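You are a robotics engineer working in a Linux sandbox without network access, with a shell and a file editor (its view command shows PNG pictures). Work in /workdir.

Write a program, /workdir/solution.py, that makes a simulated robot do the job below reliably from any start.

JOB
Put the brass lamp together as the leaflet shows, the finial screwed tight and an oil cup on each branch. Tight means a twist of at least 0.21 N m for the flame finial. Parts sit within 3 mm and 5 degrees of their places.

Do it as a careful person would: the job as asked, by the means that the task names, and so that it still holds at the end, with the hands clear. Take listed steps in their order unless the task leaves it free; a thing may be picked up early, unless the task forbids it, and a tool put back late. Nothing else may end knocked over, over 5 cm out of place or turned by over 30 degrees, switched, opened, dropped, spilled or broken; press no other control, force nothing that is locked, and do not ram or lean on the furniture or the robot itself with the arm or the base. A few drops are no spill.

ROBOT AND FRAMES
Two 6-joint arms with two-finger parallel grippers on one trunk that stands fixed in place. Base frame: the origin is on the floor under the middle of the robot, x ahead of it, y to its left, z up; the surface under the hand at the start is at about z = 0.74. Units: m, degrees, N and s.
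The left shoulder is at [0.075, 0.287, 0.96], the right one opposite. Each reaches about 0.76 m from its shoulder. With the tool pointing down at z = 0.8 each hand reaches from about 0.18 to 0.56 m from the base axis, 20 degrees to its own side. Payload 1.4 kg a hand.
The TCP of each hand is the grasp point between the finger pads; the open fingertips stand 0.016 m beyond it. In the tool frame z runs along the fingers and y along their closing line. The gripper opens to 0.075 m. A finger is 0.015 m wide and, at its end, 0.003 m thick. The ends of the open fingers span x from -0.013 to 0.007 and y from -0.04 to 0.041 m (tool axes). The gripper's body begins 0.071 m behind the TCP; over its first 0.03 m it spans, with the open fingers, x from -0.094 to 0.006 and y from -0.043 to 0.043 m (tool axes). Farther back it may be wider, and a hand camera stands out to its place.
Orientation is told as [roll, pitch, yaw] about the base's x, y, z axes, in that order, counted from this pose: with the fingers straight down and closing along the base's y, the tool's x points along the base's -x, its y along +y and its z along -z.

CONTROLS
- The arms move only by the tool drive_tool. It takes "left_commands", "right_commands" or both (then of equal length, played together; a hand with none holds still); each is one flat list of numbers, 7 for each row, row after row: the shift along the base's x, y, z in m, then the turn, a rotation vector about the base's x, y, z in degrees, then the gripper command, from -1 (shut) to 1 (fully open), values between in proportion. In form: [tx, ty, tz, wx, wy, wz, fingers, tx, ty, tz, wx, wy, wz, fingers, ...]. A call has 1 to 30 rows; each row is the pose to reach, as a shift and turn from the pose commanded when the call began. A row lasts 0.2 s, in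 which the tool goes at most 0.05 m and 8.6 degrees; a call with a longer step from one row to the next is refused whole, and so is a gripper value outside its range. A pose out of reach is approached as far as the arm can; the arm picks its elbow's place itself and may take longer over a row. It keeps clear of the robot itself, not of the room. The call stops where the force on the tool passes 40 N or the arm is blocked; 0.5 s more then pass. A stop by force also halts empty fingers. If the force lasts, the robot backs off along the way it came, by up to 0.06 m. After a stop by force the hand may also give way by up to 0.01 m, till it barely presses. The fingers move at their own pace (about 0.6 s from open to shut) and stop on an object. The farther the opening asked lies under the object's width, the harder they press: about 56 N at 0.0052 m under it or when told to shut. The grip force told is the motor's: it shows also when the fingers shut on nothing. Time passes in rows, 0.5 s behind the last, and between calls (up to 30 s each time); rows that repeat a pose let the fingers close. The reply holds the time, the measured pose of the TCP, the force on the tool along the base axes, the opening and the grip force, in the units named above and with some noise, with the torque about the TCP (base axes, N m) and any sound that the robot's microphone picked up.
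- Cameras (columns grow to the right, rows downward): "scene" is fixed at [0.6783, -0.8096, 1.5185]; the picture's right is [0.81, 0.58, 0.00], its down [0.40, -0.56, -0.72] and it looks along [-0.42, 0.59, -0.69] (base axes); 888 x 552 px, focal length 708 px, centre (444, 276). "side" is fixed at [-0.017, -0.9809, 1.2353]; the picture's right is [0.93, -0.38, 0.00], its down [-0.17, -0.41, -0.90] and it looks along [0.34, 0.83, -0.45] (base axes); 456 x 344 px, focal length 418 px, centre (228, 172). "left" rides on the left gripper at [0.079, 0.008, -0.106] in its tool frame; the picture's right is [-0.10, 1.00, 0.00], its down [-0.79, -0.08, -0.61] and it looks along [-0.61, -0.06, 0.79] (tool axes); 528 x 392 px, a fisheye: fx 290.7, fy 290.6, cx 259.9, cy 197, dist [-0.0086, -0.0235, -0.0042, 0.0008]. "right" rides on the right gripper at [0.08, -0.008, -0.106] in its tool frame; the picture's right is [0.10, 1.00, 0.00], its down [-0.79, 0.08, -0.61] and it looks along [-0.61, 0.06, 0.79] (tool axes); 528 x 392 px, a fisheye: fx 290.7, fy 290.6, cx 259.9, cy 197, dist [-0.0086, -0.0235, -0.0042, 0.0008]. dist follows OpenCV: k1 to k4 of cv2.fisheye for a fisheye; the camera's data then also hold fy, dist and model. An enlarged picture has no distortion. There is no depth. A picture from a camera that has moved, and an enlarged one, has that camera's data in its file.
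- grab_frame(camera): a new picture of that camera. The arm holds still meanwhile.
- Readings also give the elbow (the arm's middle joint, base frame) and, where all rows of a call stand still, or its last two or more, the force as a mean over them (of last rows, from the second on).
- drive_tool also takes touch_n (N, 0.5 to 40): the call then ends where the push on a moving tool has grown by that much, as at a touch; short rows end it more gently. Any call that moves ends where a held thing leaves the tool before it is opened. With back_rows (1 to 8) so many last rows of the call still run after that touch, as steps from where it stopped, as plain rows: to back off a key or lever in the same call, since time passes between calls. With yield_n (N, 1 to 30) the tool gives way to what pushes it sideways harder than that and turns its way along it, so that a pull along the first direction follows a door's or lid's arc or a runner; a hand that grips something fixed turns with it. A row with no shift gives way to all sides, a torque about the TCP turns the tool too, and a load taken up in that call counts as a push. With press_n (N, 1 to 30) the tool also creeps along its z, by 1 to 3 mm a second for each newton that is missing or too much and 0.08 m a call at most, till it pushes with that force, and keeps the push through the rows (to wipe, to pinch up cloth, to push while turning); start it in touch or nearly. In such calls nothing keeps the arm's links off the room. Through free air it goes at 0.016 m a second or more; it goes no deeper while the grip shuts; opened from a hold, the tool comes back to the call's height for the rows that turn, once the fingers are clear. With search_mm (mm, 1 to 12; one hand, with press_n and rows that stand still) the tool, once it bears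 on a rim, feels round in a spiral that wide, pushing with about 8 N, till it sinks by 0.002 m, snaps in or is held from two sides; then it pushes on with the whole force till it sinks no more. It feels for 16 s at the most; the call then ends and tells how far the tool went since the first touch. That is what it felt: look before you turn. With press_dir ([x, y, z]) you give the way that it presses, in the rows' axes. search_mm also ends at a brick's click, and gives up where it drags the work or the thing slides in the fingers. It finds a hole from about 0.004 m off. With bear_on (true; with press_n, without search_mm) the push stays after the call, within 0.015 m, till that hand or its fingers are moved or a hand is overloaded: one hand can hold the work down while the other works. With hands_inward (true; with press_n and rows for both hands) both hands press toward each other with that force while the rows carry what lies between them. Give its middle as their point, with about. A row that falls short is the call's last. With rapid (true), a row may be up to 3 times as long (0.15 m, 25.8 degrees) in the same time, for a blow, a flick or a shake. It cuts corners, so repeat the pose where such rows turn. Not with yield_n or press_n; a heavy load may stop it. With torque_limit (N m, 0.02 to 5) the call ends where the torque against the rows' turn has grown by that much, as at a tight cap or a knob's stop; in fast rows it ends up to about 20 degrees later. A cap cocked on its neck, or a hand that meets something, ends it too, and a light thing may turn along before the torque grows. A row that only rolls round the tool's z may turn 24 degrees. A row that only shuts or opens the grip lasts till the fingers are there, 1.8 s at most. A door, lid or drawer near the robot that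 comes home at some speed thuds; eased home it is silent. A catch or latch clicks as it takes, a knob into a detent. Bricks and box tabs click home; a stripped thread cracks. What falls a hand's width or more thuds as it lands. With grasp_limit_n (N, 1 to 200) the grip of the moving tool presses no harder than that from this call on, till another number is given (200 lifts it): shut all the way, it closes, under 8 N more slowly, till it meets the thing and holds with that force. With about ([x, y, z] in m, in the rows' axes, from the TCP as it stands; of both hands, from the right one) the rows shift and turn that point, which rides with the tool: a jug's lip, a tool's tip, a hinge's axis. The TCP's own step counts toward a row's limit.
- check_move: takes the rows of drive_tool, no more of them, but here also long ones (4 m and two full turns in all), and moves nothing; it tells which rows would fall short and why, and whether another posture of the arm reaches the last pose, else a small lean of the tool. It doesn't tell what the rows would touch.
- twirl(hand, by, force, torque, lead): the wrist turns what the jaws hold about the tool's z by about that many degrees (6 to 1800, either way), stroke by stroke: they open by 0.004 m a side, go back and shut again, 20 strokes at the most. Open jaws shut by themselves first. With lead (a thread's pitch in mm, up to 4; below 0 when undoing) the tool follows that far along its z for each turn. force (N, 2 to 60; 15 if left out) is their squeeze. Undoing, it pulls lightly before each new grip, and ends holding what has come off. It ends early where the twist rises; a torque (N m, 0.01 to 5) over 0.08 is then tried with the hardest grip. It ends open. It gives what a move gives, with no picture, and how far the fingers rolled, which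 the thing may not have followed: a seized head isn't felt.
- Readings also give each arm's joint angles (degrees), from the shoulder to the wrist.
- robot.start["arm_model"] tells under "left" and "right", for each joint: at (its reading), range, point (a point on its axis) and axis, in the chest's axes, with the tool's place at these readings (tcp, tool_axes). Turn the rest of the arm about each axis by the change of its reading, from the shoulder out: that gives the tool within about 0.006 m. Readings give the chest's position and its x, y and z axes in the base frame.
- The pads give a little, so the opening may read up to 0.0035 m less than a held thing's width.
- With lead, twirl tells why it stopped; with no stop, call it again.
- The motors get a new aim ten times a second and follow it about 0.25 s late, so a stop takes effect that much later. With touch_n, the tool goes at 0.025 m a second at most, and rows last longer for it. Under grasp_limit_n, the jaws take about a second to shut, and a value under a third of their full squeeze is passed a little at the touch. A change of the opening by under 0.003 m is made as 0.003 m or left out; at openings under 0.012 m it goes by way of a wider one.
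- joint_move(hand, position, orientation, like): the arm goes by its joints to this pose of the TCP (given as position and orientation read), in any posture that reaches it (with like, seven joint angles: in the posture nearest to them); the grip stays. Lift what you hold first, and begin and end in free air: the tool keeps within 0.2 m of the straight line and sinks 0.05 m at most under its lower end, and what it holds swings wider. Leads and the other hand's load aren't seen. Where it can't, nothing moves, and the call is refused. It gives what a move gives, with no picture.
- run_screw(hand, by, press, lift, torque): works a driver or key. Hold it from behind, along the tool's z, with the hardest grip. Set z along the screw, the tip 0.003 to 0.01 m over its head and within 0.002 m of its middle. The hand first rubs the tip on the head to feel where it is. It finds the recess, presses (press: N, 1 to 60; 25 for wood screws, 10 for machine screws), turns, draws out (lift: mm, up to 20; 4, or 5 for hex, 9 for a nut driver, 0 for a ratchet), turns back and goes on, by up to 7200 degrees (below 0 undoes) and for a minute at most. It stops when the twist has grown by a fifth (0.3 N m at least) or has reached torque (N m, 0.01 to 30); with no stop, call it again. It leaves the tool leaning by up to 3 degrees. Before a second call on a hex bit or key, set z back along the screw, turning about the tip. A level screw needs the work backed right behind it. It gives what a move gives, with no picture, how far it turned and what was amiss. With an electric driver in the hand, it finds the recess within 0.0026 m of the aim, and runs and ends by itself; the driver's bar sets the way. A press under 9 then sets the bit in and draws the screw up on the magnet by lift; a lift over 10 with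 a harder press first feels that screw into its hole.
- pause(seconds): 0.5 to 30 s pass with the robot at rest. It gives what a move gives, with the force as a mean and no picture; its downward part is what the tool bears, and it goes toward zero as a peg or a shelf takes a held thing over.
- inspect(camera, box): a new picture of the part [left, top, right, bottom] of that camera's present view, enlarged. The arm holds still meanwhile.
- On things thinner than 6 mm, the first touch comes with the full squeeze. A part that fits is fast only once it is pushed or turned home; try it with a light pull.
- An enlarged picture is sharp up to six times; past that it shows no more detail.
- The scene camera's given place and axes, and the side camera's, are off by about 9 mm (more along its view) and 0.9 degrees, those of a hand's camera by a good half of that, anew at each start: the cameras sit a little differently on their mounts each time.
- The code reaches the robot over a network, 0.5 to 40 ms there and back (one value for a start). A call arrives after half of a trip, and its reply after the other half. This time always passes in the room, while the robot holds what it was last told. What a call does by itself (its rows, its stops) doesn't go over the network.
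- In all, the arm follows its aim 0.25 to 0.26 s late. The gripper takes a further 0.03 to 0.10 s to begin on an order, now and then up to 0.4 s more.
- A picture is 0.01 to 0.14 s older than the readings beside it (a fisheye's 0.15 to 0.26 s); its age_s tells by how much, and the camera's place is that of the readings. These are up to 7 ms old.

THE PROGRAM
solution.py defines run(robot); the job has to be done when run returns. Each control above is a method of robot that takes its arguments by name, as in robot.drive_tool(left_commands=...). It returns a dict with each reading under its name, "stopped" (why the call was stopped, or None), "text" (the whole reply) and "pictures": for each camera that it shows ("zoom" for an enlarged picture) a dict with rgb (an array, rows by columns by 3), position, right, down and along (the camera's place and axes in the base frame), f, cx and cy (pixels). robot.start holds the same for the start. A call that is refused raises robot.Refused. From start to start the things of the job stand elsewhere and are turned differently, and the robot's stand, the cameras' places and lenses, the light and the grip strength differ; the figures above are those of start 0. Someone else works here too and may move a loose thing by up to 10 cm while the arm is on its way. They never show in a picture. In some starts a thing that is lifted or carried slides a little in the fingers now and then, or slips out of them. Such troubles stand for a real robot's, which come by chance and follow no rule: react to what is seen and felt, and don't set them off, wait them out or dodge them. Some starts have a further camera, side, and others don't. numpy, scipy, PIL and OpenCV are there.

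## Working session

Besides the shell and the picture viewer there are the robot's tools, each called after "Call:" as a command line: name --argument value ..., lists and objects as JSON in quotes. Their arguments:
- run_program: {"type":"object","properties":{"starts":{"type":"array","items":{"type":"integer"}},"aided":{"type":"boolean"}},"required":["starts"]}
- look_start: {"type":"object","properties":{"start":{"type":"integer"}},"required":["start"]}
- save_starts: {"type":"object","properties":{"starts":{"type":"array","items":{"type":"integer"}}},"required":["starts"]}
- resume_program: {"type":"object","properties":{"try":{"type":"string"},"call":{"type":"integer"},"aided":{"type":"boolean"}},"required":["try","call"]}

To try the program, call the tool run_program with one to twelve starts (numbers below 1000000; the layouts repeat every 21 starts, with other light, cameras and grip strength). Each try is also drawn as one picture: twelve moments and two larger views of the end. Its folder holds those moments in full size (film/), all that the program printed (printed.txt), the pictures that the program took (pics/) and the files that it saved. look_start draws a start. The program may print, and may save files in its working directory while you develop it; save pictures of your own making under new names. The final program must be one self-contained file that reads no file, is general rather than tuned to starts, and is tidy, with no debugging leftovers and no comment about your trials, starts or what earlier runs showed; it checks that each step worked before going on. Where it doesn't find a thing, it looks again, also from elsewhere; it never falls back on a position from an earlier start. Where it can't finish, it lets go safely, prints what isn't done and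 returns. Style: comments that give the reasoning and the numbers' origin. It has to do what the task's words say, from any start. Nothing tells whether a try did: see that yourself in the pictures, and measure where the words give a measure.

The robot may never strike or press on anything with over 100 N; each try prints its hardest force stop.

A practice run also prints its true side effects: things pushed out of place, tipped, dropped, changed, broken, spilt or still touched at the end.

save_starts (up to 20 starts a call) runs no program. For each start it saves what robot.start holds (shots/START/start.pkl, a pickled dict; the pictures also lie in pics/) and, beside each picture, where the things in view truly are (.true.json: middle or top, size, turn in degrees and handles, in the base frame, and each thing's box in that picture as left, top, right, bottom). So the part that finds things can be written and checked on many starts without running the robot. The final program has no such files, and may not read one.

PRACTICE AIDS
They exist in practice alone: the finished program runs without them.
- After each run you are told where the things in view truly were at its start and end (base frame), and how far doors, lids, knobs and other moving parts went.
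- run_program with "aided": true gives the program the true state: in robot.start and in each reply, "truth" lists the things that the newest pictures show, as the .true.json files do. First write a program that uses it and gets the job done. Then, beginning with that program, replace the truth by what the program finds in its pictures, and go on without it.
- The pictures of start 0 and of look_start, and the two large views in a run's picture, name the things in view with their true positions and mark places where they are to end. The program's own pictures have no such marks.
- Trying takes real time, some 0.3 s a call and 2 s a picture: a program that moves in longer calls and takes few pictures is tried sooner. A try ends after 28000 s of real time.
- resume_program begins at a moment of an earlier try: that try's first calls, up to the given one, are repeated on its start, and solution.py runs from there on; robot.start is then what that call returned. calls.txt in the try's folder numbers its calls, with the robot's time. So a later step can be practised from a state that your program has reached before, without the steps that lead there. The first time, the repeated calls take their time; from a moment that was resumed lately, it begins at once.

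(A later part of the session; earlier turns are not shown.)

Call:
run_program --starts '[119,120,121,122,123,126,127,128,129,130,131,132]'

```text
start 119: the program ran to its end; ended at 1477 s after 1409 calls; force stops 0; side effects: none; picture: runs/037_start119/film.png
truly, at the start (base frame, m): lamp foot middle [0.45, -0.01, 0.849], turned -90.0 degrees; drip dish middle [0.625, 0.138, 0.75], turned 121.0 degrees; stout lamp stem middle [0.377, 0.098, 0.76], turned 179.0 degrees; branch ring middle [0.529, 0.302, 0.749], turned -168.0 degrees; slim lamp stem middle [0.483, 0.119, 0.765], turned -22.0 degrees; star oil bowl middle [0.375, 0.327, 0.753], turned 129.0 degrees; lamp bead middle [0.516, 0.397, 0.747], turned -100.0 degrees; lamp branch middle [0.351, -0.294, 0.748], turned -42.0 degrees; small oil cup middle [0.59, -0.008, 0.754], turned -20.0 degrees; lamp branch middle [0.614, -0.374, 0.748], turned 45.0 degrees; small oil cup middle [0.402, -0.134, 0.754], turned 24.0 degrees; lamp branch middle [0.326, -0.136, 0.748], turned -96.0 degrees; small oil cup middle [0.706, -0.182, 0.754], turned 105.0 degrees; lamp branch middle [0.456, -0.414, 0.748], turned -47.0 degrees; small oil cup middle [0.356, -0.407, 0.754], turned 157.0 degrees; flame finial middle [0.327, -0.039, 0.749], turned 16.0 degrees
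truly, at the end (base frame, m): lamp foot middle [0.45, -0.01, 0.849], turned -90.0 degrees; drip dish middle [0.45, -0.01, 0.79], turned 59.0 degrees; stout lamp stem middle [0.45, -0.009, 0.82], turned 179.0 degrees; branch ring middle [0.449, -0.01, 0.849], turned -62.0 degrees; slim lamp stem middle [0.45, -0.01, 0.883], turned 98.0 degrees; star oil bowl middle [0.45, -0.009, 0.921], turned 13.0 degrees; lamp bead middle [0.45, -0.009, 0.941], turned 111.0 degrees; lamp branch middle [0.474, -0.055, 0.864], turned -62.0 degrees; small oil cup middle [0.488, -0.081, 0.89], turned 21.0 degrees; lamp branch middle [0.495, 0.015, 0.864], turned 28.0 degrees; small oil cup middle [0.521, 0.028, 0.89], turned 92.0 degrees; lamp branch middle [0.425, 0.036, 0.864], turned 118.0 degrees; small oil cup middle [0.411, 0.063, 0.89], turned 57.0 degrees; lamp branch middle [0.404, -0.034, 0.864], turned -152.0 degrees; small oil cup middle [0.378, -0.048, 0.89], turned 148.0 degrees; flame finial middle [0.45, -0.01, 0.978], turned 25.0 degrees
Mishap in fitting a ring: the left arm was stopped: stopped in row 6 (left hand): the held thing left the tool; the commanded pose is now the measured one.
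Mishap in fitting a cup: the cup is not where it was.
The lamp is together and its finial is tight.

start 120: the program ran to its end; ended at 2593 s after 2733 calls; force stops 0; side effects: none; picture: runs/037_start120/film.png
truly, at the start (base frame, m): lamp foot middle [0.45, 0.09, 0.849], turned -90.0 degrees; drip dish middle [0.572, 0.279, 0.75], turned 167.0 degrees; stout lamp stem middle [0.359, 0.297, 0.76], turned 180.0 degrees; branch ring middle [0.434, 0.27, 0.749], turned -147.0 degrees; slim lamp stem middle [0.461, 0.362, 0.765], turned 51.0 degrees; star oil bowl middle [0.593, 0.427, 0.753], turned 130.0 degrees; lamp bead middle [0.53, 0.574, 0.747], turned -76.0 degrees; lamp branch middle [0.631, -0.162, 0.748], turned 67.0 degrees; small oil cup middle [0.341, -0.053, 0.754], turned -101.0 degrees; lamp branch middle [0.435, -0.085, 0.748], turned 75.0 degrees; small oil cup middle [0.574, 0.031, 0.754], turned 169.0 degrees; lamp branch middle [0.593, 0.105, 0.748], turned -176.0 degrees; small oil cup middle [0.383, -0.166, 0.754], turned -124.0 degrees; lamp branch middle [0.689, 0.022, 0.748], turned -122.0 degrees; small oil cup middle [0.458, -0.282, 0.754], turned 75.0 degrees; flame finial middle [0.328, 0.186, 0.749], turned 162.0 degrees
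truly, at the end (base frame, m): lamp foot middle [0.45, 0.09, 0.849], turned -90.0 degrees; drip dish middle [0.451, 0.09, 0.79], turned 76.0 degrees; stout lamp stem middle [0.451, 0.09, 0.82], turned -123.0 degrees; branch ring middle [0.451, 0.09, 0.849], turned 97.0 degrees; slim lamp stem middle [0.451, 0.09, 0.883], turned -168.0 degrees; star oil bowl middle [0.451, 0.09, 0.921], turned 43.0 degrees; lamp bead middle [0.45, 0.09, 0.941], turned -129.0 degrees; lamp branch middle [0.4, 0.084, 0.864], turned -173.0 degrees; small oil cup middle [0.461, 0.01, 0.89], turned -60.0 degrees; lamp branch middle [0.457, 0.039, 0.864], turned -83.0 degrees; small oil cup middle [0.453, 0.276, 0.756], turned -37.0 degrees; lamp branch middle [0.502, 0.096, 0.864], turned 7.0 degrees; small oil cup middle [0.413, 0.32, 0.754], turned 170.0 degrees; lamp branch middle [0.407, 0.145, 0.772], turned 130.0 degrees; small oil cup middle [0.37, 0.082, 0.89], turned 44.0 degrees; flame finial middle [0.45, 0.09, 0.978], turned -4.0 degrees
Mishap in fitting a branch: the branch is not on its seat.
Mishap in fitting a branch: not found: branch.
Mishap in fitting a branch: the branch is not where it was.
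Mishap in fitting a bowl: the bowl is not where it was.
Mishap in fitting a bowl: the left arm was stopped: stopped in row 6 (left hand): the held thing left the tool; the commanded pose is now the measured one.
Mishap in fitting a cup: the left arm was stopped: stopped in row 6 (left hand): the held thing left the tool; the commanded pose is now the measured one.
Mishap in fitting a cup: the cup is not on its seat.
Mishap in fitting a cup: the cup and its seat are not both to be seen.
Mishap in fitting a cup: the cup and its seat are not both to be seen.
Mishap in fitting a cup: the cup and its seat are not both to be seen.
Mishap in fitting a cup: the cup and its seat are not both to be seen.
Mishap in fitting a cup: the cup and its seat are not both to be seen.
Mishap in fitting a cup: the cup and its seat are not both to be seen.
Mishap in fitting a cup: the cup is not on its seat.
Mishap in fitting a cup: the cup is not on its seat.
Mishap in fitting a cup: the cup and its seat are not both to be seen.
Mishap in fitting a cup: the cup and its seat are not both to be seen.
Not done: fitting a cup, fitting a cup, looking the lamp over.

start 121: the program ran to its end; ended at 1475 s after 1429 calls; force stops 0; side effects: none; picture: runs/037_start121/film.png
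truly, at the start (base frame, m): lamp foot middle [0.45, -0.11, 0.849], turned -90.0 degrees; drip dish middle [0.578, 0.047, 0.75], turned -93.0 degrees; stout lamp stem middle [0.593, -0.14, 0.76], turned -1.0 degrees; branch ring middle [0.353, 0.089, 0.749], turned -61.0 degrees; slim lamp stem middle [0.664, -0.098, 0.765], turned 171.0 degrees; star oil bowl middle [0.617, 0.224, 0.753], turned 120.0 degrees; lamp bead middle [0.518, 0.186, 0.747], turned 109.0 degrees; lamp branch middle [0.638, -0.332, 0.748], turned 86.0 degrees; small oil cup middle [0.407, -0.226, 0.754], turned -2.0 degrees; lamp branch middle [0.457, -0.575, 0.748], turned -159.0 degrees; small oil cup middle [0.332, -0.402, 0.754], turned -65.0 degrees; lamp branch middle [0.385, -0.294, 0.748], turned -23.0 degrees; small oil cup middle [0.325, -0.067, 0.754], turned 158.0 degrees; lamp branch middle [0.505, -0.481, 0.748], turned 155.0 degrees; small oil cup middle [0.432, -0.47, 0.754], turned -13.0 degrees; flame finial middle [0.393, 0.211, 0.749], turned 80.0 degrees
truly, at the end (base frame, m): lamp foot middle [0.45, -0.11, 0.849], turned -90.0 degrees; drip dish middle [0.45, -0.111, 0.79], turned -127.0 degrees; stout lamp stem middle [0.451, -0.11, 0.82], turned 0.0 degrees; branch ring middle [0.451, -0.111, 0.849], turned -177.0 degrees; slim lamp stem middle [0.45, -0.111, 0.883], turned -8.0 degrees; star oil bowl middle [0.45, -0.11, 0.921], turned 89.0 degrees; lamp bead middle [0.45, -0.11, 0.941], turned 48.0 degrees; lamp branch middle [0.448, -0.059, 0.864], turned 93.0 degrees; small oil cup middle [0.532, -0.106, 0.89], turned -7.0 degrees; lamp branch middle [0.399, -0.114, 0.864], turned -177.0 degrees; small oil cup middle [0.456, -0.191, 0.89], turned -37.0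 degrees; lamp branch middle [0.502, -0.108, 0.864], turned 3.0 degrees; small oil cup middle [0.447, -0.03, 0.89], turned 129.0 degrees; lamp branch middle [0.453, -0.162, 0.864], turned -87.0 degrees; small oil cup middle [0.37, -0.115, 0.89], turned -34.0 degrees; flame finial middle [0.45, -0.11, 0.978], turned -16.0 degrees
Mishap in fitting a branch: a pose is out of the right arm's reach.
Mishap in fitting a branch: the left arm was stopped: stopped in row 12 (left hand): the held thing left the tool; the commanded pose is now the measured one.
The lamp is together and its finial is tight.

start 122: the program ran to its end; ended at 1600 s after 1574 calls; force stops 0; side effects: none; picture: runs/037_start122/film.png
truly, at the start (base frame, m): lamp foot middle [0.526, 0.009, 0.849], turned -93.0 degrees; drip dish middle [0.555, 0.166, 0.75], turned -4.0 degrees; stout lamp stem middle [0.416, 0.269, 0.76], turned -99.0 degrees; branch ring middle [0.378, 0.022, 0.749], turned 14.0 degrees; slim lamp stem middle [0.511, 0.34, 0.765], turned -178.0 degrees; star oil bowl middle [0.353, 0.428, 0.753], turned 164.0 degrees; lamp bead middle [0.355, 0.262, 0.747], turned 98.0 degrees; lamp branch middle [0.403, -0.141, 0.748], turned 87.0 degrees; small oil cup middle [0.662, -0.139, 0.754], turned -78.0 degrees; lamp branch middle [0.48, -0.151, 0.753], turned -85.0 degrees; small oil cup middle [0.43, -0.409, 0.754], turned 83.0 degrees; lamp branch middle [0.688, -0.004, 0.748], turned 72.0 degrees; small oil cup middle [0.566, -0.362, 0.754], turned -103.0 degrees; lamp branch middle [0.464, -0.284, 0.748], turned -1.0 degrees; small oil cup middle [0.37, -0.269, 0.754], turned -91.0 degrees; flame finial middle [0.448, 0.156, 0.749], turned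 36.0 degrees
truly, at the end (base frame, m): lamp foot middle [0.526, 0.009, 0.849], turned -93.0 degrees; drip dish middle [0.526, 0.009, 0.79], turned -7.0 degrees; stout lamp stem middle [0.526, 0.009, 0.82], turned 158.0 degrees; branch ring middle [0.526, 0.008, 0.849], turned 121.0 degrees; slim lamp stem middle [0.527, 0.008, 0.883], turned -153.0 degrees; star oil bowl middle [0.527, 0.009, 0.921], turned 176.0 degrees; lamp bead middle [0.526, 0.008, 0.941], turned 96.0 degrees; lamp branch middle [0.5, 0.052, 0.864], turned 121.0 degrees; small oil cup middle [0.595, 0.051, 0.89], turned -35.0 degrees; lamp branch middle [0.57, 0.035, 0.864], turned 31.0 degrees; small oil cup middle [0.569, -0.06, 0.89], turned 109.0 degrees; lamp branch middle [0.482, -0.019, 0.864], turned -149.0 degrees; small oil cup middle [0.457, -0.034, 0.89], turned -49.0 degrees; lamp branch middle [0.553, -0.036, 0.864], turned -59.0 degrees; small oil cup middle [0.485, 0.077, 0.89], turned -93.0 degrees; flame finial middle [0.526, 0.009, 0.978], turned -6.0 degrees
The lamp is together and its finial is tight.

start 123: the program crashed; ended at 608 s after 478 calls; force stops 0; side effects: lp lower is still touched; picture: runs/037_start123/film.png
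truly, at the start (base frame, m): lamp foot middle [0.497, 0.046, 0.849], turned -88.0 degrees; drip dish middle [0.652, 0.236, 0.75], turned -28.0 degrees; stout lamp stem middle [0.641, 0.063, 0.76], turned -92.0 degrees; branch ring middle [0.473, 0.384, 0.749], turned 93.0 degrees; slim lamp stem middle [0.416, 0.224, 0.765], turned -68.0 degrees; star oil bowl middle [0.661, 0.449, 0.753], turned 120.0 degrees; lamp bead middle [0.495, 0.191, 0.747], turned 81.0 degrees; lamp branch middle [0.577, -0.101, 0.753], turned 8.0 degrees; small oil cup middle [0.441, -0.192, 0.754], turned 97.0 degrees; lamp branch middle [0.595, -0.316, 0.748], turned 57.0 degrees; small oil cup middle [0.419, -0.315, 0.754], turned 35.0 degrees; lamp branch middle [0.743, -0.144, 0.753], turned -31.0 degrees; small oil cup middle [0.362, -0.185, 0.754], turned -99.0 degrees; lamp branch middle [0.729, -0.046, 0.748], turned 98.0 degrees; small oil cup middle [0.409, -0.084, 0.754], turned 42.0 degrees; flame finial middle [0.37, 0.023, 0.749], turned 46.0 degrees
truly, at the end (base frame, m): lamp foot middle [0.497, 0.046, 0.849], turned -88.0 degrees; drip dish middle [0.497, 0.046, 0.79], turned -82.0 degrees; stout lamp stem middle [0.501, 0.045, 0.998], turned -74.0 degrees; branch ring middle [0.473, 0.384, 0.749], turned 93.0 degrees; slim lamp stem middle [0.416, 0.224, 0.765], turned -68.0 degrees; star oil bowl middle [0.661, 0.449, 0.753], turned 120.0 degrees; lamp bead middle [0.495, 0.191, 0.747], turned 81.0 degrees; lamp branch middle [0.577, -0.101, 0.753], turned 8.0 degrees; small oil cup middle [0.441, -0.192, 0.754], turned 97.0 degrees; lamp branch middle [0.595, -0.316, 0.748], turned 57.0 degrees; small oil cup middle [0.419, -0.315, 0.754], turned 35.0 degrees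; lamp branch middle [0.666, -0.212, 0.748], turned 4.0 degrees; small oil cup middle [0.362, -0.185, 0.754], turned -99.0 degrees; lamp branch middle [0.77, -0.127, 0.748], turned 130.0 degrees; small oil cup middle [0.409, -0.084, 0.754], turned 42.0 degrees; flame finial middle [0.37, 0.023, 0.749], turned 46.0 degrees
Traceback (most recent call last):
  File "solution.py", line 2938, in run
    assemble(bench)
    ~~~~~~~~^^^^^^^
  File "solution.py", line 2927, in assemble
    steps_left(bench)[0][1](bench)
    ~~~~~~~~~~~~~~~~~~~~~~~^^^^^^^
  File "solution.py", line 2813, in advance
    fitting.run()
    ~~~~~~~~~~~^^
  File "solution.py", line 2128, in run
    self.approach()
    ~~~~~~~~~~~~~^^
  File "solution.py", line 1988, in approach
    face(bench, bench.other(arm), mouth, self.subjects + whole(self.below) * self.threads, arm,
    ~~~~^^^^^^^^^^^^^^^^^^^^^^^^^^^^^^^^^^^^^^^^^^^^^^^^^^^^^^^^^^^^^^^^^^^^^^^^^^^^^^^^^^^^^^^
  File "solution.py", line 1720, in face
    place = cheapest(bound, surcharge)[1]
            ~~~~~~~~^^^^^^^^^^^^^^^^^^
  File "solution.py", line 1571, in cheapest
    total = bound.flat[batch] + surcharge(*np.unravel_index(batch, bound.shape))
                                ~~~~~~~~~^^^^^^^^^^^^^^^^^^^^^^^^^^^^^^^^^^^^^^^
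  File "solution.py", line 1716, in surcharge
    cost[k] += 2.5 * (1 - trace.draw() * trace.share) ** 2
                          ~~~~~~~~~~^^
  File "solution.py", line 655, in draw
    X, px, normal, kind = self.shape.contour(view, seen, self.POINTS)
                          ~~~~~~~~~~~~~~~~~~^^^^^^^^^^^^^^^^^^^^^^^^^
  File "solution.py", line 348, in contour
    i, u = spaced(np.linalg.norm(U[L[:, 1]] - U[L[:, 0]], axis=1), 1000 / count)
           ~~~~~~^^^^^^^^^^^^^^^^^^^^^^^^^^^^^^^^^^^^^^^^^^^^^^^^^^^^^^^^^^^^^^^
  File "solution.py", line 367, in spaced
    return i, 1 - (ends[i] - s) / lengths[i]
                   ~~~~^^^
IndexError: index 72 is out of bounds for axis 0 with size 72

start 126: the program ran to its end; ended at 446 s after 696 calls; force stops 0; side effects: none; picture: runs/037_start126/film.png
truly, at the start (base frame, m): lamp foot middle [0.293, -0.113, 0.849], turned 173.0 degrees; drip dish middle [0.48, 0.073, 0.75], turned -162.0 degrees; stout lamp stem middle [0.252, 0.227, 0.76], turned -108.0 degrees; branch ring middle [0.364, 0.075, 0.749], turned 166.0 degrees; slim lamp stem middle [0.486, -0.074, 0.765], turned 49.0 degrees; star oil bowl middle [0.413, 0.248, 0.753], turned -13.0 degrees; lamp bead middle [0.301, 0.322, 0.747], turned 110.0 degrees; lamp branch middle [0.587, -0.21, 0.748], turned -106.0 degrees; small oil cup middle [0.49, -0.145, 0.754], turned -30.0 degrees; lamp branch middle [0.486, -0.243, 0.748], turned -54.0 degrees; small oil cup middle [0.239, -0.256, 0.754], turned 56.0 degrees; lamp branch middle [0.335, -0.224, 0.753], turned 179.0 degrees; small oil cup middle [0.29, -0.555, 0.754], turned 54.0 degrees; lamp branch middle [0.547, -0.363, 0.748], turned -45.0 degrees; small oil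 cup middle [0.239, -0.427, 0.754], turned -44.0 degrees; flame finial middle [0.514, 0.255, 0.749], turned 170.0 degrees
truly, at the end (base frame, m): lamp foot middle [0.353, -0.131, 0.849], turned 174.0 degrees; drip dish middle [0.284, -0.106, 0.76], turned 149.0 degrees; stout lamp stem middle [0.252, 0.227, 0.76], turned -108.0 degrees; branch ring middle [0.364, 0.075, 0.749], turned 166.0 degrees; slim lamp stem middle [0.486, -0.074, 0.765], turned 49.0 degrees; star oil bowl middle [0.413, 0.248, 0.753], turned -13.0 degrees; lamp bead middle [0.301, 0.322, 0.747], turned 110.0 degrees; lamp branch middle [0.587, -0.21, 0.748], turned -106.0 degrees; small oil cup middle [0.49, -0.145, 0.754], turned -30.0 degrees; lamp branch middle [0.486, -0.243, 0.748], turned -54.0 degrees; small oil cup middle [0.239, -0.256, 0.754], turned 56.0 degrees; lamp branch middle [0.335, -0.224, 0.753], turned 179.0 degrees; small oil cup middle [0.29, -0.555, 0.754], turned 54.0 degrees; lamp branch middle [0.547, -0.363, 0.748], turned -45.0 degrees; small oil cup middle [0.239, -0.427, 0.754], turned -44.0 degrees; flame finial middle [0.514, 0.255, 0.749], turned 170.0 degrees
Mishap in fitting a dish: the dish is not on its seat.
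Mishap in fitting a dish: not found: dish.
Mishap in fitting a dish: not found: dish.
Mishap in fitting a dish: not found: dish.
Not done: fitting a dish, fitting a stout, fitting a ring, fitting a slim, fitting a branch, fitting a branch, fitting a branch, fitting a branch, turning the branches into reach, fitting a bowl, fitting a bead, fitting a finial, tightening the finial, fitting a cup, fitting a cup, fitting a cup, fitting a cup, looking the lamp over.

start 127: the program ran to its end; ended at 1385 s after 1350 calls; force stops 0; side effects: none; picture: runs/037_start127/film.png
truly, at the start (base frame, m): lamp foot middle [0.501, 0.038, 0.849], turned 75.0 degrees; drip dish middle [0.513, 0.278, 0.75], turned -7.0 degrees; stout lamp stem middle [0.365, 0.032, 0.76], turned 136.0 degrees; branch ring middle [0.361, 0.117, 0.749], turned 176.0 degrees; slim lamp stem middle [0.383, 0.296, 0.765], turned 48.0 degrees; star oil bowl middle [0.59, 0.423, 0.753], turned 38.0 degrees; lamp bead middle [0.444, 0.377, 0.747], turned -165.0 degrees; lamp branch middle [0.393, 0.206, 0.748], turned -4.0 degrees; small oil cup middle [0.708, 0.046, 0.754], turned 167.0 degrees; lamp branch middle [0.419, -0.264, 0.748], turned -1.0 degrees; small oil cup middle [0.648, -0.328, 0.754], turned -159.0 degrees; lamp branch middle [0.513, -0.171, 0.767], turned 10.0 degrees; small oil cup middle [0.382, -0.393, 0.754], turned 1.0 degrees; lamp branch middle [0.432, -0.183, 0.748], turned -159.0 degrees; small oil cup middle [0.376, -0.113, 0.754], turned -179.0 degrees; flame finial middle [0.7, -0.185, 0.749], turned -1.0 degrees
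truly, at the end (base frame, m): lamp foot middle [0.501, 0.038, 0.849], turned 74.0 degrees; drip dish middle [0.501, 0.038, 0.79], turned -53.0 degrees; stout lamp stem middle [0.501, 0.037, 0.82], turned 132.0 degrees; branch ring middle [0.502, 0.038, 0.849], turned 117.0 degrees; slim lamp stem middle [0.501, 0.038, 0.883], turned -33.0 degrees; star oil bowl middle [0.501, 0.037, 0.921], turned 32.0 degrees; lamp bead middle [0.501, 0.038, 0.941], turned -142.0 degrees; lamp branch middle [0.547, 0.061, 0.864], turned 27.0 degrees; small oil cup middle [0.466, 0.11, 0.89], turned 128.0 degrees; lamp branch middle [0.478, 0.084, 0.864], turned 117.0 degrees; small oil cup middle [0.43, 0.001, 0.89], turned -125.0 degrees; lamp branch middle [0.525, -0.008, 0.864], turned -63.0 degrees; small oil cup middle [0.539, -0.034, 0.89], turned 153.0 degrees; lamp branch middle [0.456, 0.014, 0.864], turned -153.0 degrees; small oil cup middle [0.574, 0.074, 0.89], turned 174.0 degrees; flame finial middle [0.501, 0.038, 0.978], turned 165.0 degrees
The lamp is together and its finial is tight.

start 128: the program ran to its end; ended at 1411 s after 1358 calls; force stops 0; side effects: none; picture: runs/037_start128/film.png
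truly, at the start (base frame, m): lamp foot middle [0.45, 0.09, 0.849], turned -90.0 degrees; drip dish middle [0.529, 0.25, 0.75], turned 16.0 degrees; stout lamp stem middle [0.422, 0.359, 0.76], turned -62.0 degrees; branch ring middle [0.405, 0.276, 0.749], turned -38.0 degrees; slim lamp stem middle [0.325, 0.237, 0.765], turned -41.0 degrees; star oil bowl middle [0.548, 0.407, 0.753], turned -98.0 degrees; lamp bead middle [0.332, 0.382, 0.747], turned -39.0 degrees; lamp branch middle [0.337, -0.277, 0.748], turned 28.0 degrees; small oil cup middle [0.62, -0.257, 0.754], turned 172.0 degrees; lamp branch middle [0.439, -0.253, 0.748], turned -2.0 degrees; small oil cup middle [0.583, 0.056, 0.754], turned -63.0 degrees; lamp branch middle [0.343, 0.073, 0.748], turned -93.0 degrees; small oil cup middle [0.336, -0.183, 0.754], turned -86.0 degrees; lamp branch middle [0.389, -0.095, 0.748], turned 131.0 degrees; small oil cup middle [0.727, -0.041, 0.754], turned -44.0 degrees; flame finial middle [0.64, 0.14, 0.749], turned 178.0 degrees
truly, at the end (base frame, m): lamp foot middle [0.45, 0.09, 0.849], turned -90.0 degrees; drip dish middle [0.45, 0.091, 0.79], turned 3.0 degrees; stout lamp stem middle [0.451, 0.09, 0.82], turned -67.0 degrees; branch ring middle [0.451, 0.091, 0.849], turned -167.0 degrees; slim lamp stem middle [0.451, 0.091, 0.883], turned 66.0 degrees; star oil bowl middle [0.45, 0.091, 0.921], turned -124.0 degrees; lamp bead middle [0.45, 0.09, 0.941], turned -9.0 degrees; lamp branch middle [0.501, 0.102, 0.864], turned 13.0 degrees; small oil cup middle [0.469, 0.012, 0.89], turned -124.0 degrees; lamp branch middle [0.4, 0.08, 0.864], turned -167.0 degrees; small oil cup middle [0.372, 0.073, 0.89], turned -8.0 degrees; lamp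 branch middle [0.44, 0.141, 0.864], turned 103.0 degrees; small oil cup middle [0.434, 0.17, 0.89], turned -56.0 degrees; lamp branch middle [0.462, 0.041, 0.864], turned -77.0 degrees; small oil cup middle [0.53, 0.108, 0.89], turned 64.0 degrees; flame finial middle [0.45, 0.09, 0.978], turned 65.0 degrees
The lamp is together and its finial is tight.

start 129: the program ran to its end; ended at 1524 s after 1417 calls; force stops 0; side effects: none; picture: runs/037_start129/film.png
truly, at the start (base frame, m): lamp foot middle [0.388, -0.106, 0.849], turned -93.0 degrees; drip dish middle [0.544, 0.038, 0.75], turned 101.0 degrees; stout lamp stem middle [0.269, 0.068, 0.76], turned -4.0 degrees; branch ring middle [0.423, 0.243, 0.749], turned -14.0 degrees; slim lamp stem middle [0.562, 0.239, 0.765], turned -179.0 degrees; star oil bowl middle [0.378, 0.083, 0.753], turned 62.0 degrees; lamp bead middle [0.337, 0.239, 0.747], turned 76.0 degrees; lamp branch middle [0.537, -0.107, 0.748], turned 19.0 degrees; small oil cup middle [0.255, -0.103, 0.754], turned -10.0 degrees; lamp branch middle [0.425, -0.348, 0.767], turned 39.0 degrees; small oil cup middle [0.287, -0.303, 0.754], turned -62.0 degrees; lamp branch middle [0.515, -0.454, 0.748], turned 174.0 degrees; small oil cup middle [0.359, -0.522, 0.754], turned 75.0 degrees; lamp branch middle [0.299, -0.413, 0.748], turned -30.0 degrees; small oil cup middle [0.571, -0.264, 0.754], turned 66.0 degrees; flame finial middle [0.311, -0.229, 0.749], turned -97.0 degrees
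truly, at the end (base frame, m): lamp foot middle [0.388, -0.106, 0.849], turned -93.0 degrees; drip dish middle [0.388, -0.106, 0.79], turned 127.0 degrees; stout lamp stem middle [0.388, -0.106, 0.82], turned 75.0 degrees; branch ring middle [0.388, -0.107, 0.849], turned 54.0 degrees; slim lamp stem middle [0.388, -0.107, 0.883], turned 165.0 degrees; star oil bowl middle [0.388, -0.106, 0.921], turned 43.0 degrees; lamp bead middle [0.388, -0.106, 0.941], turned 28.0 degrees; lamp branch middle [0.419, -0.066, 0.864], turned 54.0 degrees; small oil cup middle [0.437, -0.042, 0.89], turned 31.0 degrees; lamp branch middle [0.346, -0.077, 0.864], turned 144.0 degrees; small oil cup middle [0.323, -0.059, 0.89], turned -176.0 degrees; lamp branch middle [0.43, -0.137, 0.864], turned -36.0 degrees; small oil cup middle [0.454, -0.155, 0.89], turned 57.0 degrees; lamp branch middle [0.358, -0.148, 0.864], turned -126.0 degrees; small oil cup middle [0.34, -0.172, 0.89], turned 136.0 degrees; flame finial middle [0.388, -0.106, 0.978], turned 29.0 degrees
The lamp is together and its finial is tight.

start 130: the program ran to its end; ended at 1480 s after 1303 calls; force stops 0; side effects: none; picture: runs/037_start130/film.png
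truly, at the start (base frame, m): lamp foot middle [0.485, 0.042, 0.849], turned -89.0 degrees; drip dish middle [0.575, 0.21, 0.75], turned -90.0 degrees; stout lamp stem middle [0.47, 0.204, 0.76], turned -175.0 degrees; branch ring middle [0.66, 0.374, 0.749], turned 115.0 degrees; slim lamp stem middle [0.411, 0.316, 0.765], turned -130.0 degrees; star oil bowl middle [0.492, 0.448, 0.753], turned 81.0 degrees; lamp bead middle [0.414, 0.267, 0.747], turned 5.0 degrees; lamp branch middle [0.417, -0.278, 0.748], turned 111.0 degrees; small oil cup middle [0.404, 0.164, 0.754], turned 85.0 degrees; lamp branch middle [0.63, -0.128, 0.767], turned -126.0 degrees; small oil cup middle [0.45, -0.137, 0.754], turned -101.0 degrees; lamp branch middle [0.39, -0.108, 0.748], turned -125.0 degrees; small oil cup middle [0.542, -0.36, 0.754], turned 14.0 degrees; lamp branch middle [0.724, -0.007, 0.748], turned -59.0 degrees; small oil cup middle [0.455, -0.425, 0.754], turned -8.0 degrees; flame finial middle [0.692, 0.201, 0.749], turned 95.0 degrees
truly, at the end (base frame, m): lamp foot middle [0.485, 0.042, 0.849], turned -90.0 degrees; drip dish middle [0.485, 0.042, 0.79], turned -46.0 degrees; stout lamp stem middle [0.485, 0.041, 0.82], turned 154.0 degrees; branch ring middle [0.484, 0.041, 0.849], turned 96.0 degrees; slim lamp stem middle [0.485, 0.041, 0.883], turned -142.0 degrees; star oil bowl middle [0.485, 0.042, 0.921], turned -28.0 degrees; lamp bead middle [0.485, 0.041, 0.941], turned 17.0 degrees; lamp branch middle [0.433, 0.036, 0.864], turned -174.0 degrees; small oil cup middle [0.404, 0.034, 0.89], turned 68.0 degrees; lamp branch middle [0.49, -0.01, 0.864], turned -84.0 degrees; small oil cup middle [0.477, 0.122, 0.89], turned -132.0 degrees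; lamp branch middle [0.535, 0.046, 0.864], turned 6.0 degrees; small oil cup middle [0.493, -0.039, 0.89], turned 75.0 degrees; lamp branch middle [0.48, 0.092, 0.864], turned 96.0 degrees; small oil cup middle [0.565, 0.05, 0.89], turned -19.0 degrees; flame finial middle [0.485, 0.042, 0.978], turned 64.0 degrees
Mishap in turning the branches into reach: no free way for the right arm.
The lamp is together and its finial is tight.

start 131: the program ran to its end; ended at 1308 s after 1264 calls; force stops 0; side effects: none; picture: runs/037_start131/film.png
truly, at the start (base frame, m): lamp foot middle [0.528, 0.065, 0.849], turned -97.0 degrees; drip dish middle [0.485, 0.224, 0.75], turned -100.0 degrees; stout lamp stem middle [0.345, 0.487, 0.76], turned 14.0 degrees; branch ring middle [0.317, 0.06, 0.749], turned -8.0 degrees; slim lamp stem middle [0.341, 0.228, 0.765], turned -113.0 degrees; star oil bowl middle [0.437, 0.486, 0.753], turned -176.0 degrees; lamp bead middle [0.624, 0.316, 0.747], turned -127.0 degrees; lamp branch middle [0.588, -0.31, 0.748], turned 19.0 degrees; small oil cup middle [0.463, -0.362, 0.754], turned -148.0 degrees; lamp branch middle [0.47, -0.176, 0.767], turned -10.0 degrees; small oil cup middle [0.399, 0.091, 0.754], turned 98.0 degrees; lamp branch middle [0.635, -0.07, 0.753], turned 11.0 degrees; small oil cup middle [0.348, -0.201, 0.754], turned -109.0 degrees; lamp branch middle [0.345, -0.056, 0.748], turned 129.0 degrees; small oil cup middle [0.41, -0.084, 0.754], turned 33.0 degrees; flame finial middle [0.615, 0.206, 0.749], turned -76.0 degrees
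truly, at the end (base frame, m): lamp foot middle [0.528, 0.065, 0.849], turned -98.0 degrees; drip dish middle [0.528, 0.065, 0.79], turned 169.0 degrees; stout lamp stem middle [0.528, 0.065, 0.82], turned 0.0 degrees; branch ring middle [0.528, 0.066, 0.849], turned -61.0 degrees; slim lamp stem middle [0.529, 0.065, 0.883], turned -173.0 degrees; star oil bowl middle [0.529, 0.065, 0.921], turned 176.0 degrees; lamp bead middle [0.528, 0.065, 0.941], turned -148.0 degrees; lamp branch middle [0.503, 0.111, 0.864], turned 119.0 degrees; small oil cup middle [0.568, -0.005, 0.89], turned -109.0 degrees; lamp branch middle [0.553, 0.021, 0.864], turned -61.0 degrees; small oil cup middle [0.49, 0.136, 0.89], turned 132.0 degrees; lamp branch middle [0.483, 0.04, 0.864], turned -151.0 degrees; small oil cup middle [0.599, 0.104, 0.89], turned -110.0 degrees; lamp branch middle [0.573, 0.09, 0.864], turned 29.0 degrees; small oil cup middle [0.458, 0.025, 0.89], turned 75.0 degrees; flame finial middle [0.528, 0.065, 0.978], turned -77.0 degrees
The lamp is together and its finial is tight.

start 132: the program ran to its end; ended at 1570 s after 1484 calls; force stops 0; side effects: none; picture: runs/037_start132/film.png
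truly, at the start (base frame, m): lamp foot middle [0.45, -0.11, 0.849], turned -90.0 degrees; drip dish middle [0.611, 0.067, 0.75], turned -108.0 degrees; stout lamp stem middle [0.459, 0.131, 0.76], turned 8.0 degrees; branch ring middle [0.434, 0.024, 0.749], turned 163.0 degrees; slim lamp stem middle [0.32, -0.113, 0.765], turned 141.0 degrees; star oil bowl middle [0.612, 0.201, 0.753], turned 96.0 degrees; lamp bead middle [0.383, 0.299, 0.747], turned -9.0 degrees; lamp branch middle [0.415, -0.444, 0.753], turned -96.0 degrees; small oil cup middle [0.324, -0.256, 0.754], turned -5.0 degrees; lamp branch middle [0.631, -0.234, 0.748], turned -163.0 degrees; small oil cup middle [0.354, -0.333, 0.754], turned 67.0 degrees; lamp branch middle [0.335, -0.48, 0.748], turned 72.0 degrees; small oil cup middle [0.4, -0.254, 0.754], turned -13.0 degrees; lamp branch middle [0.668, -0.344, 0.748], turned 91.0 degrees; small oil cup middle [0.592, -0.168, 0.754], turned 173.0 degrees; flame finial middle [0.598, -0.049, 0.749], turned -118.0 degrees
truly, at the end (base frame, m): lamp foot middle [0.45, -0.11, 0.849], turned -90.0 degrees; drip dish middle [0.45, -0.11, 0.79], turned -127.0 degrees; stout lamp stem middle [0.45, -0.111, 0.82], turned -46.0 degrees; branch ring middle [0.449, -0.111, 0.849], turned -91.0 degrees; slim lamp stem middle [0.45, -0.11, 0.883], turned -29.0 degrees; star oil bowl middle [0.45, -0.11, 0.921], turned 85.0 degrees; lamp bead middle [0.45, -0.11, 0.941], turned 8.0 degrees; lamp branch middle [0.448, -0.162, 0.864], turned -91.0 degrees; small oil cup middle [0.369, -0.109, 0.89], turned 35.0 degrees; lamp branch middle [0.451, -0.059, 0.864], turned 89.0 degrees; small oil cup middle [0.452, -0.029, 0.89], turned 106.0 degrees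; lamp branch middle [0.398, -0.11, 0.864], turned 179.0 degrees; small oil cup middle [0.448, -0.192, 0.89], turned -10.0 degrees; lamp branch middle [0.501, -0.112, 0.864], turned -1.0 degrees; small oil cup middle [0.531, -0.113, 0.89], turned 130.0 degrees; flame finial middle [0.45, -0.11, 0.978], turned 63.0 degrees
Mishap in fitting a branch: the right arm was stopped: stopped in row 6 (right hand): the held thing left the tool; the commanded pose is now the measured one.
Mishap in fitting a branch: the right arm was stopped: stopped in row 5 (right hand): the held thing left the tool; the commanded pose is now the measured one.
The lamp is together and its finial is tight.
```

```bash
cd /workdir; sed -n 325,372p solution.py; ls runs/037_start126 runs/037_start126/pics | head -80; wc -l runs/037_start126/calls.txt
```

```text
        for loop in loops:
            cv2.fillConvexPoly(mask, fixed[loop], 1, cv2.LINE_8, 4)
        return P, U, loops, mask

    def contour(self, view, T, count):
        """About count points of the outline and as many again, at most, of the sharp edges.

        Gives their places on the shape, their pixels, outward normals and kinds."""
        P, U, loops, mask = self.flat(T, 360)
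        a, b = np.concatenate(loops), np.concatenate([np.roll(loop, -1) for loop in loops])
        i, t = spaced(np.linalg.norm(U[b] - U[a], axis=1), 1300 / count)
        a, b = a[i], b[i]
        d = U[b] - U[a]
        out = d[:, ::-1] * [1, -1] / np.linalg.norm(d, axis=1, keepdims=True)
        probe = np.rint(U[a] + d * t[:, None] + 2.0 * out).astype(int)
        keep = mask[probe[:, 1], probe[:, 0]] == 0
        a, b, t = a[keep], b[keep], t[keep]
        kind = np.full(len(a), self.kind)
        if len(self.lines):
            eye = inv(T)[:3, 3]
            sight = eye - self.pts[self.lines[:, 0]]
            L = self.lines[sight[:, 2] * self.lines[:, 3] > 0.12 * np.linalg.norm(sight, axis=1)]
            if len(L):
                i, u = spaced(np.linalg.norm(U[L[:, 1]] - U[L[:, 0]], axis=1), 1000 / count)
                L = L[i]
                X = self.pts[L[:, 0]] * (1 - u[:, None]) + self.pts[L[:, 1]] * u[:, None]
                keep = ~self.hides(eye, X + np.outer(L[:, 3], [0, 0, 0.0004]), -0.0003)
                a, b = np.concatenate([a, L[keep, 1]]), np.concatenate([b, L[keep, 0]])
                t, kind = np.concatenate([t, 1 - u[keep]]), np.concatenate([kind, L[keep, 2]])
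        D = P[b] - P[a]
        X = P[a] + D * t[:, None]
        px = view.project(X)
        d = view.project(X + 0.01 * D) - px
        normal = d[:, ::-1] * [1, -1] / (np.linalg.norm(d, axis=1, keepdims=True) + 1e-12)
        return self.pts[a] * (1 - t[:, None]) + self.pts[b] * t[:, None], px, normal, kind


def spaced(lengths, step):
    """Evenly spaced places along a chain of edges: edge numbers and shares."""
    ends = np.cumsum(lengths)
    s = np.arange(step / 2, ends[-1], step)
    i = np.searchsorted(ends, s)
    return i, 1 - (ends[i] - s) / lengths[i]


def circle(r, z, n=36, at=(0, 0)):
    a = np.arange(n) * 2 * np.pi / n
    return np.stack([at[0] + r * np.cos(a), at[1] + r * np.sin(a), 0 * a + z], 1)
runs/037_start126:
calls.txt
film
film.png
pics
printed.txt
solution.py

runs/037_start126/pics:
000_left.json
000_left.png
000_right.json
000_right.png
000_scene.json
000_scene.png
000_side.json
000_side.png
011_left.json
011_left.png
012_zoom.json
012_zoom.png
015_left.json
015_left.png
016_zoom.json
016_zoom.png
018_right.json
018_right.png
019_zoom.json
019_zoom.png
021_right.json
021_right.png
022_zoom.json
022_zoom.png
023_scene.json
023_scene.png
024_zoom.json
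024_zoom.png
025_zoom.json
025_zoom.png
026_zoom.json
026_zoom.png
027_zoom.json
027_zoom.png
028_zoom.json
028_zoom.png
029_zoom.json
029_zoom.png
030_zoom.json
030_zoom.png
031_zoom.json
031_zoom.png
032_zoom.json
032_zoom.png
033_zoom.json
033_zoom.png
035_zoom.json
035_zoom.png
036_zoom.json
036_zoom.png
037_zoom.json
037_zoom.png
038_zoom.json
038_zoom.png
039_zoom.json
039_zoom.png
040_zoom.json
040_zoom.png
045_zoom.json
045_zoom.png
046_zoom.json
046_zoom.png
047_zoom.json
047_zoom.png
048_zoom.json
048_zoom.png
049_left.json
049_left.png
056_zoom.json
056_zoom.png
057_zoom.json
696 runs/037_start126/calls.txt
```

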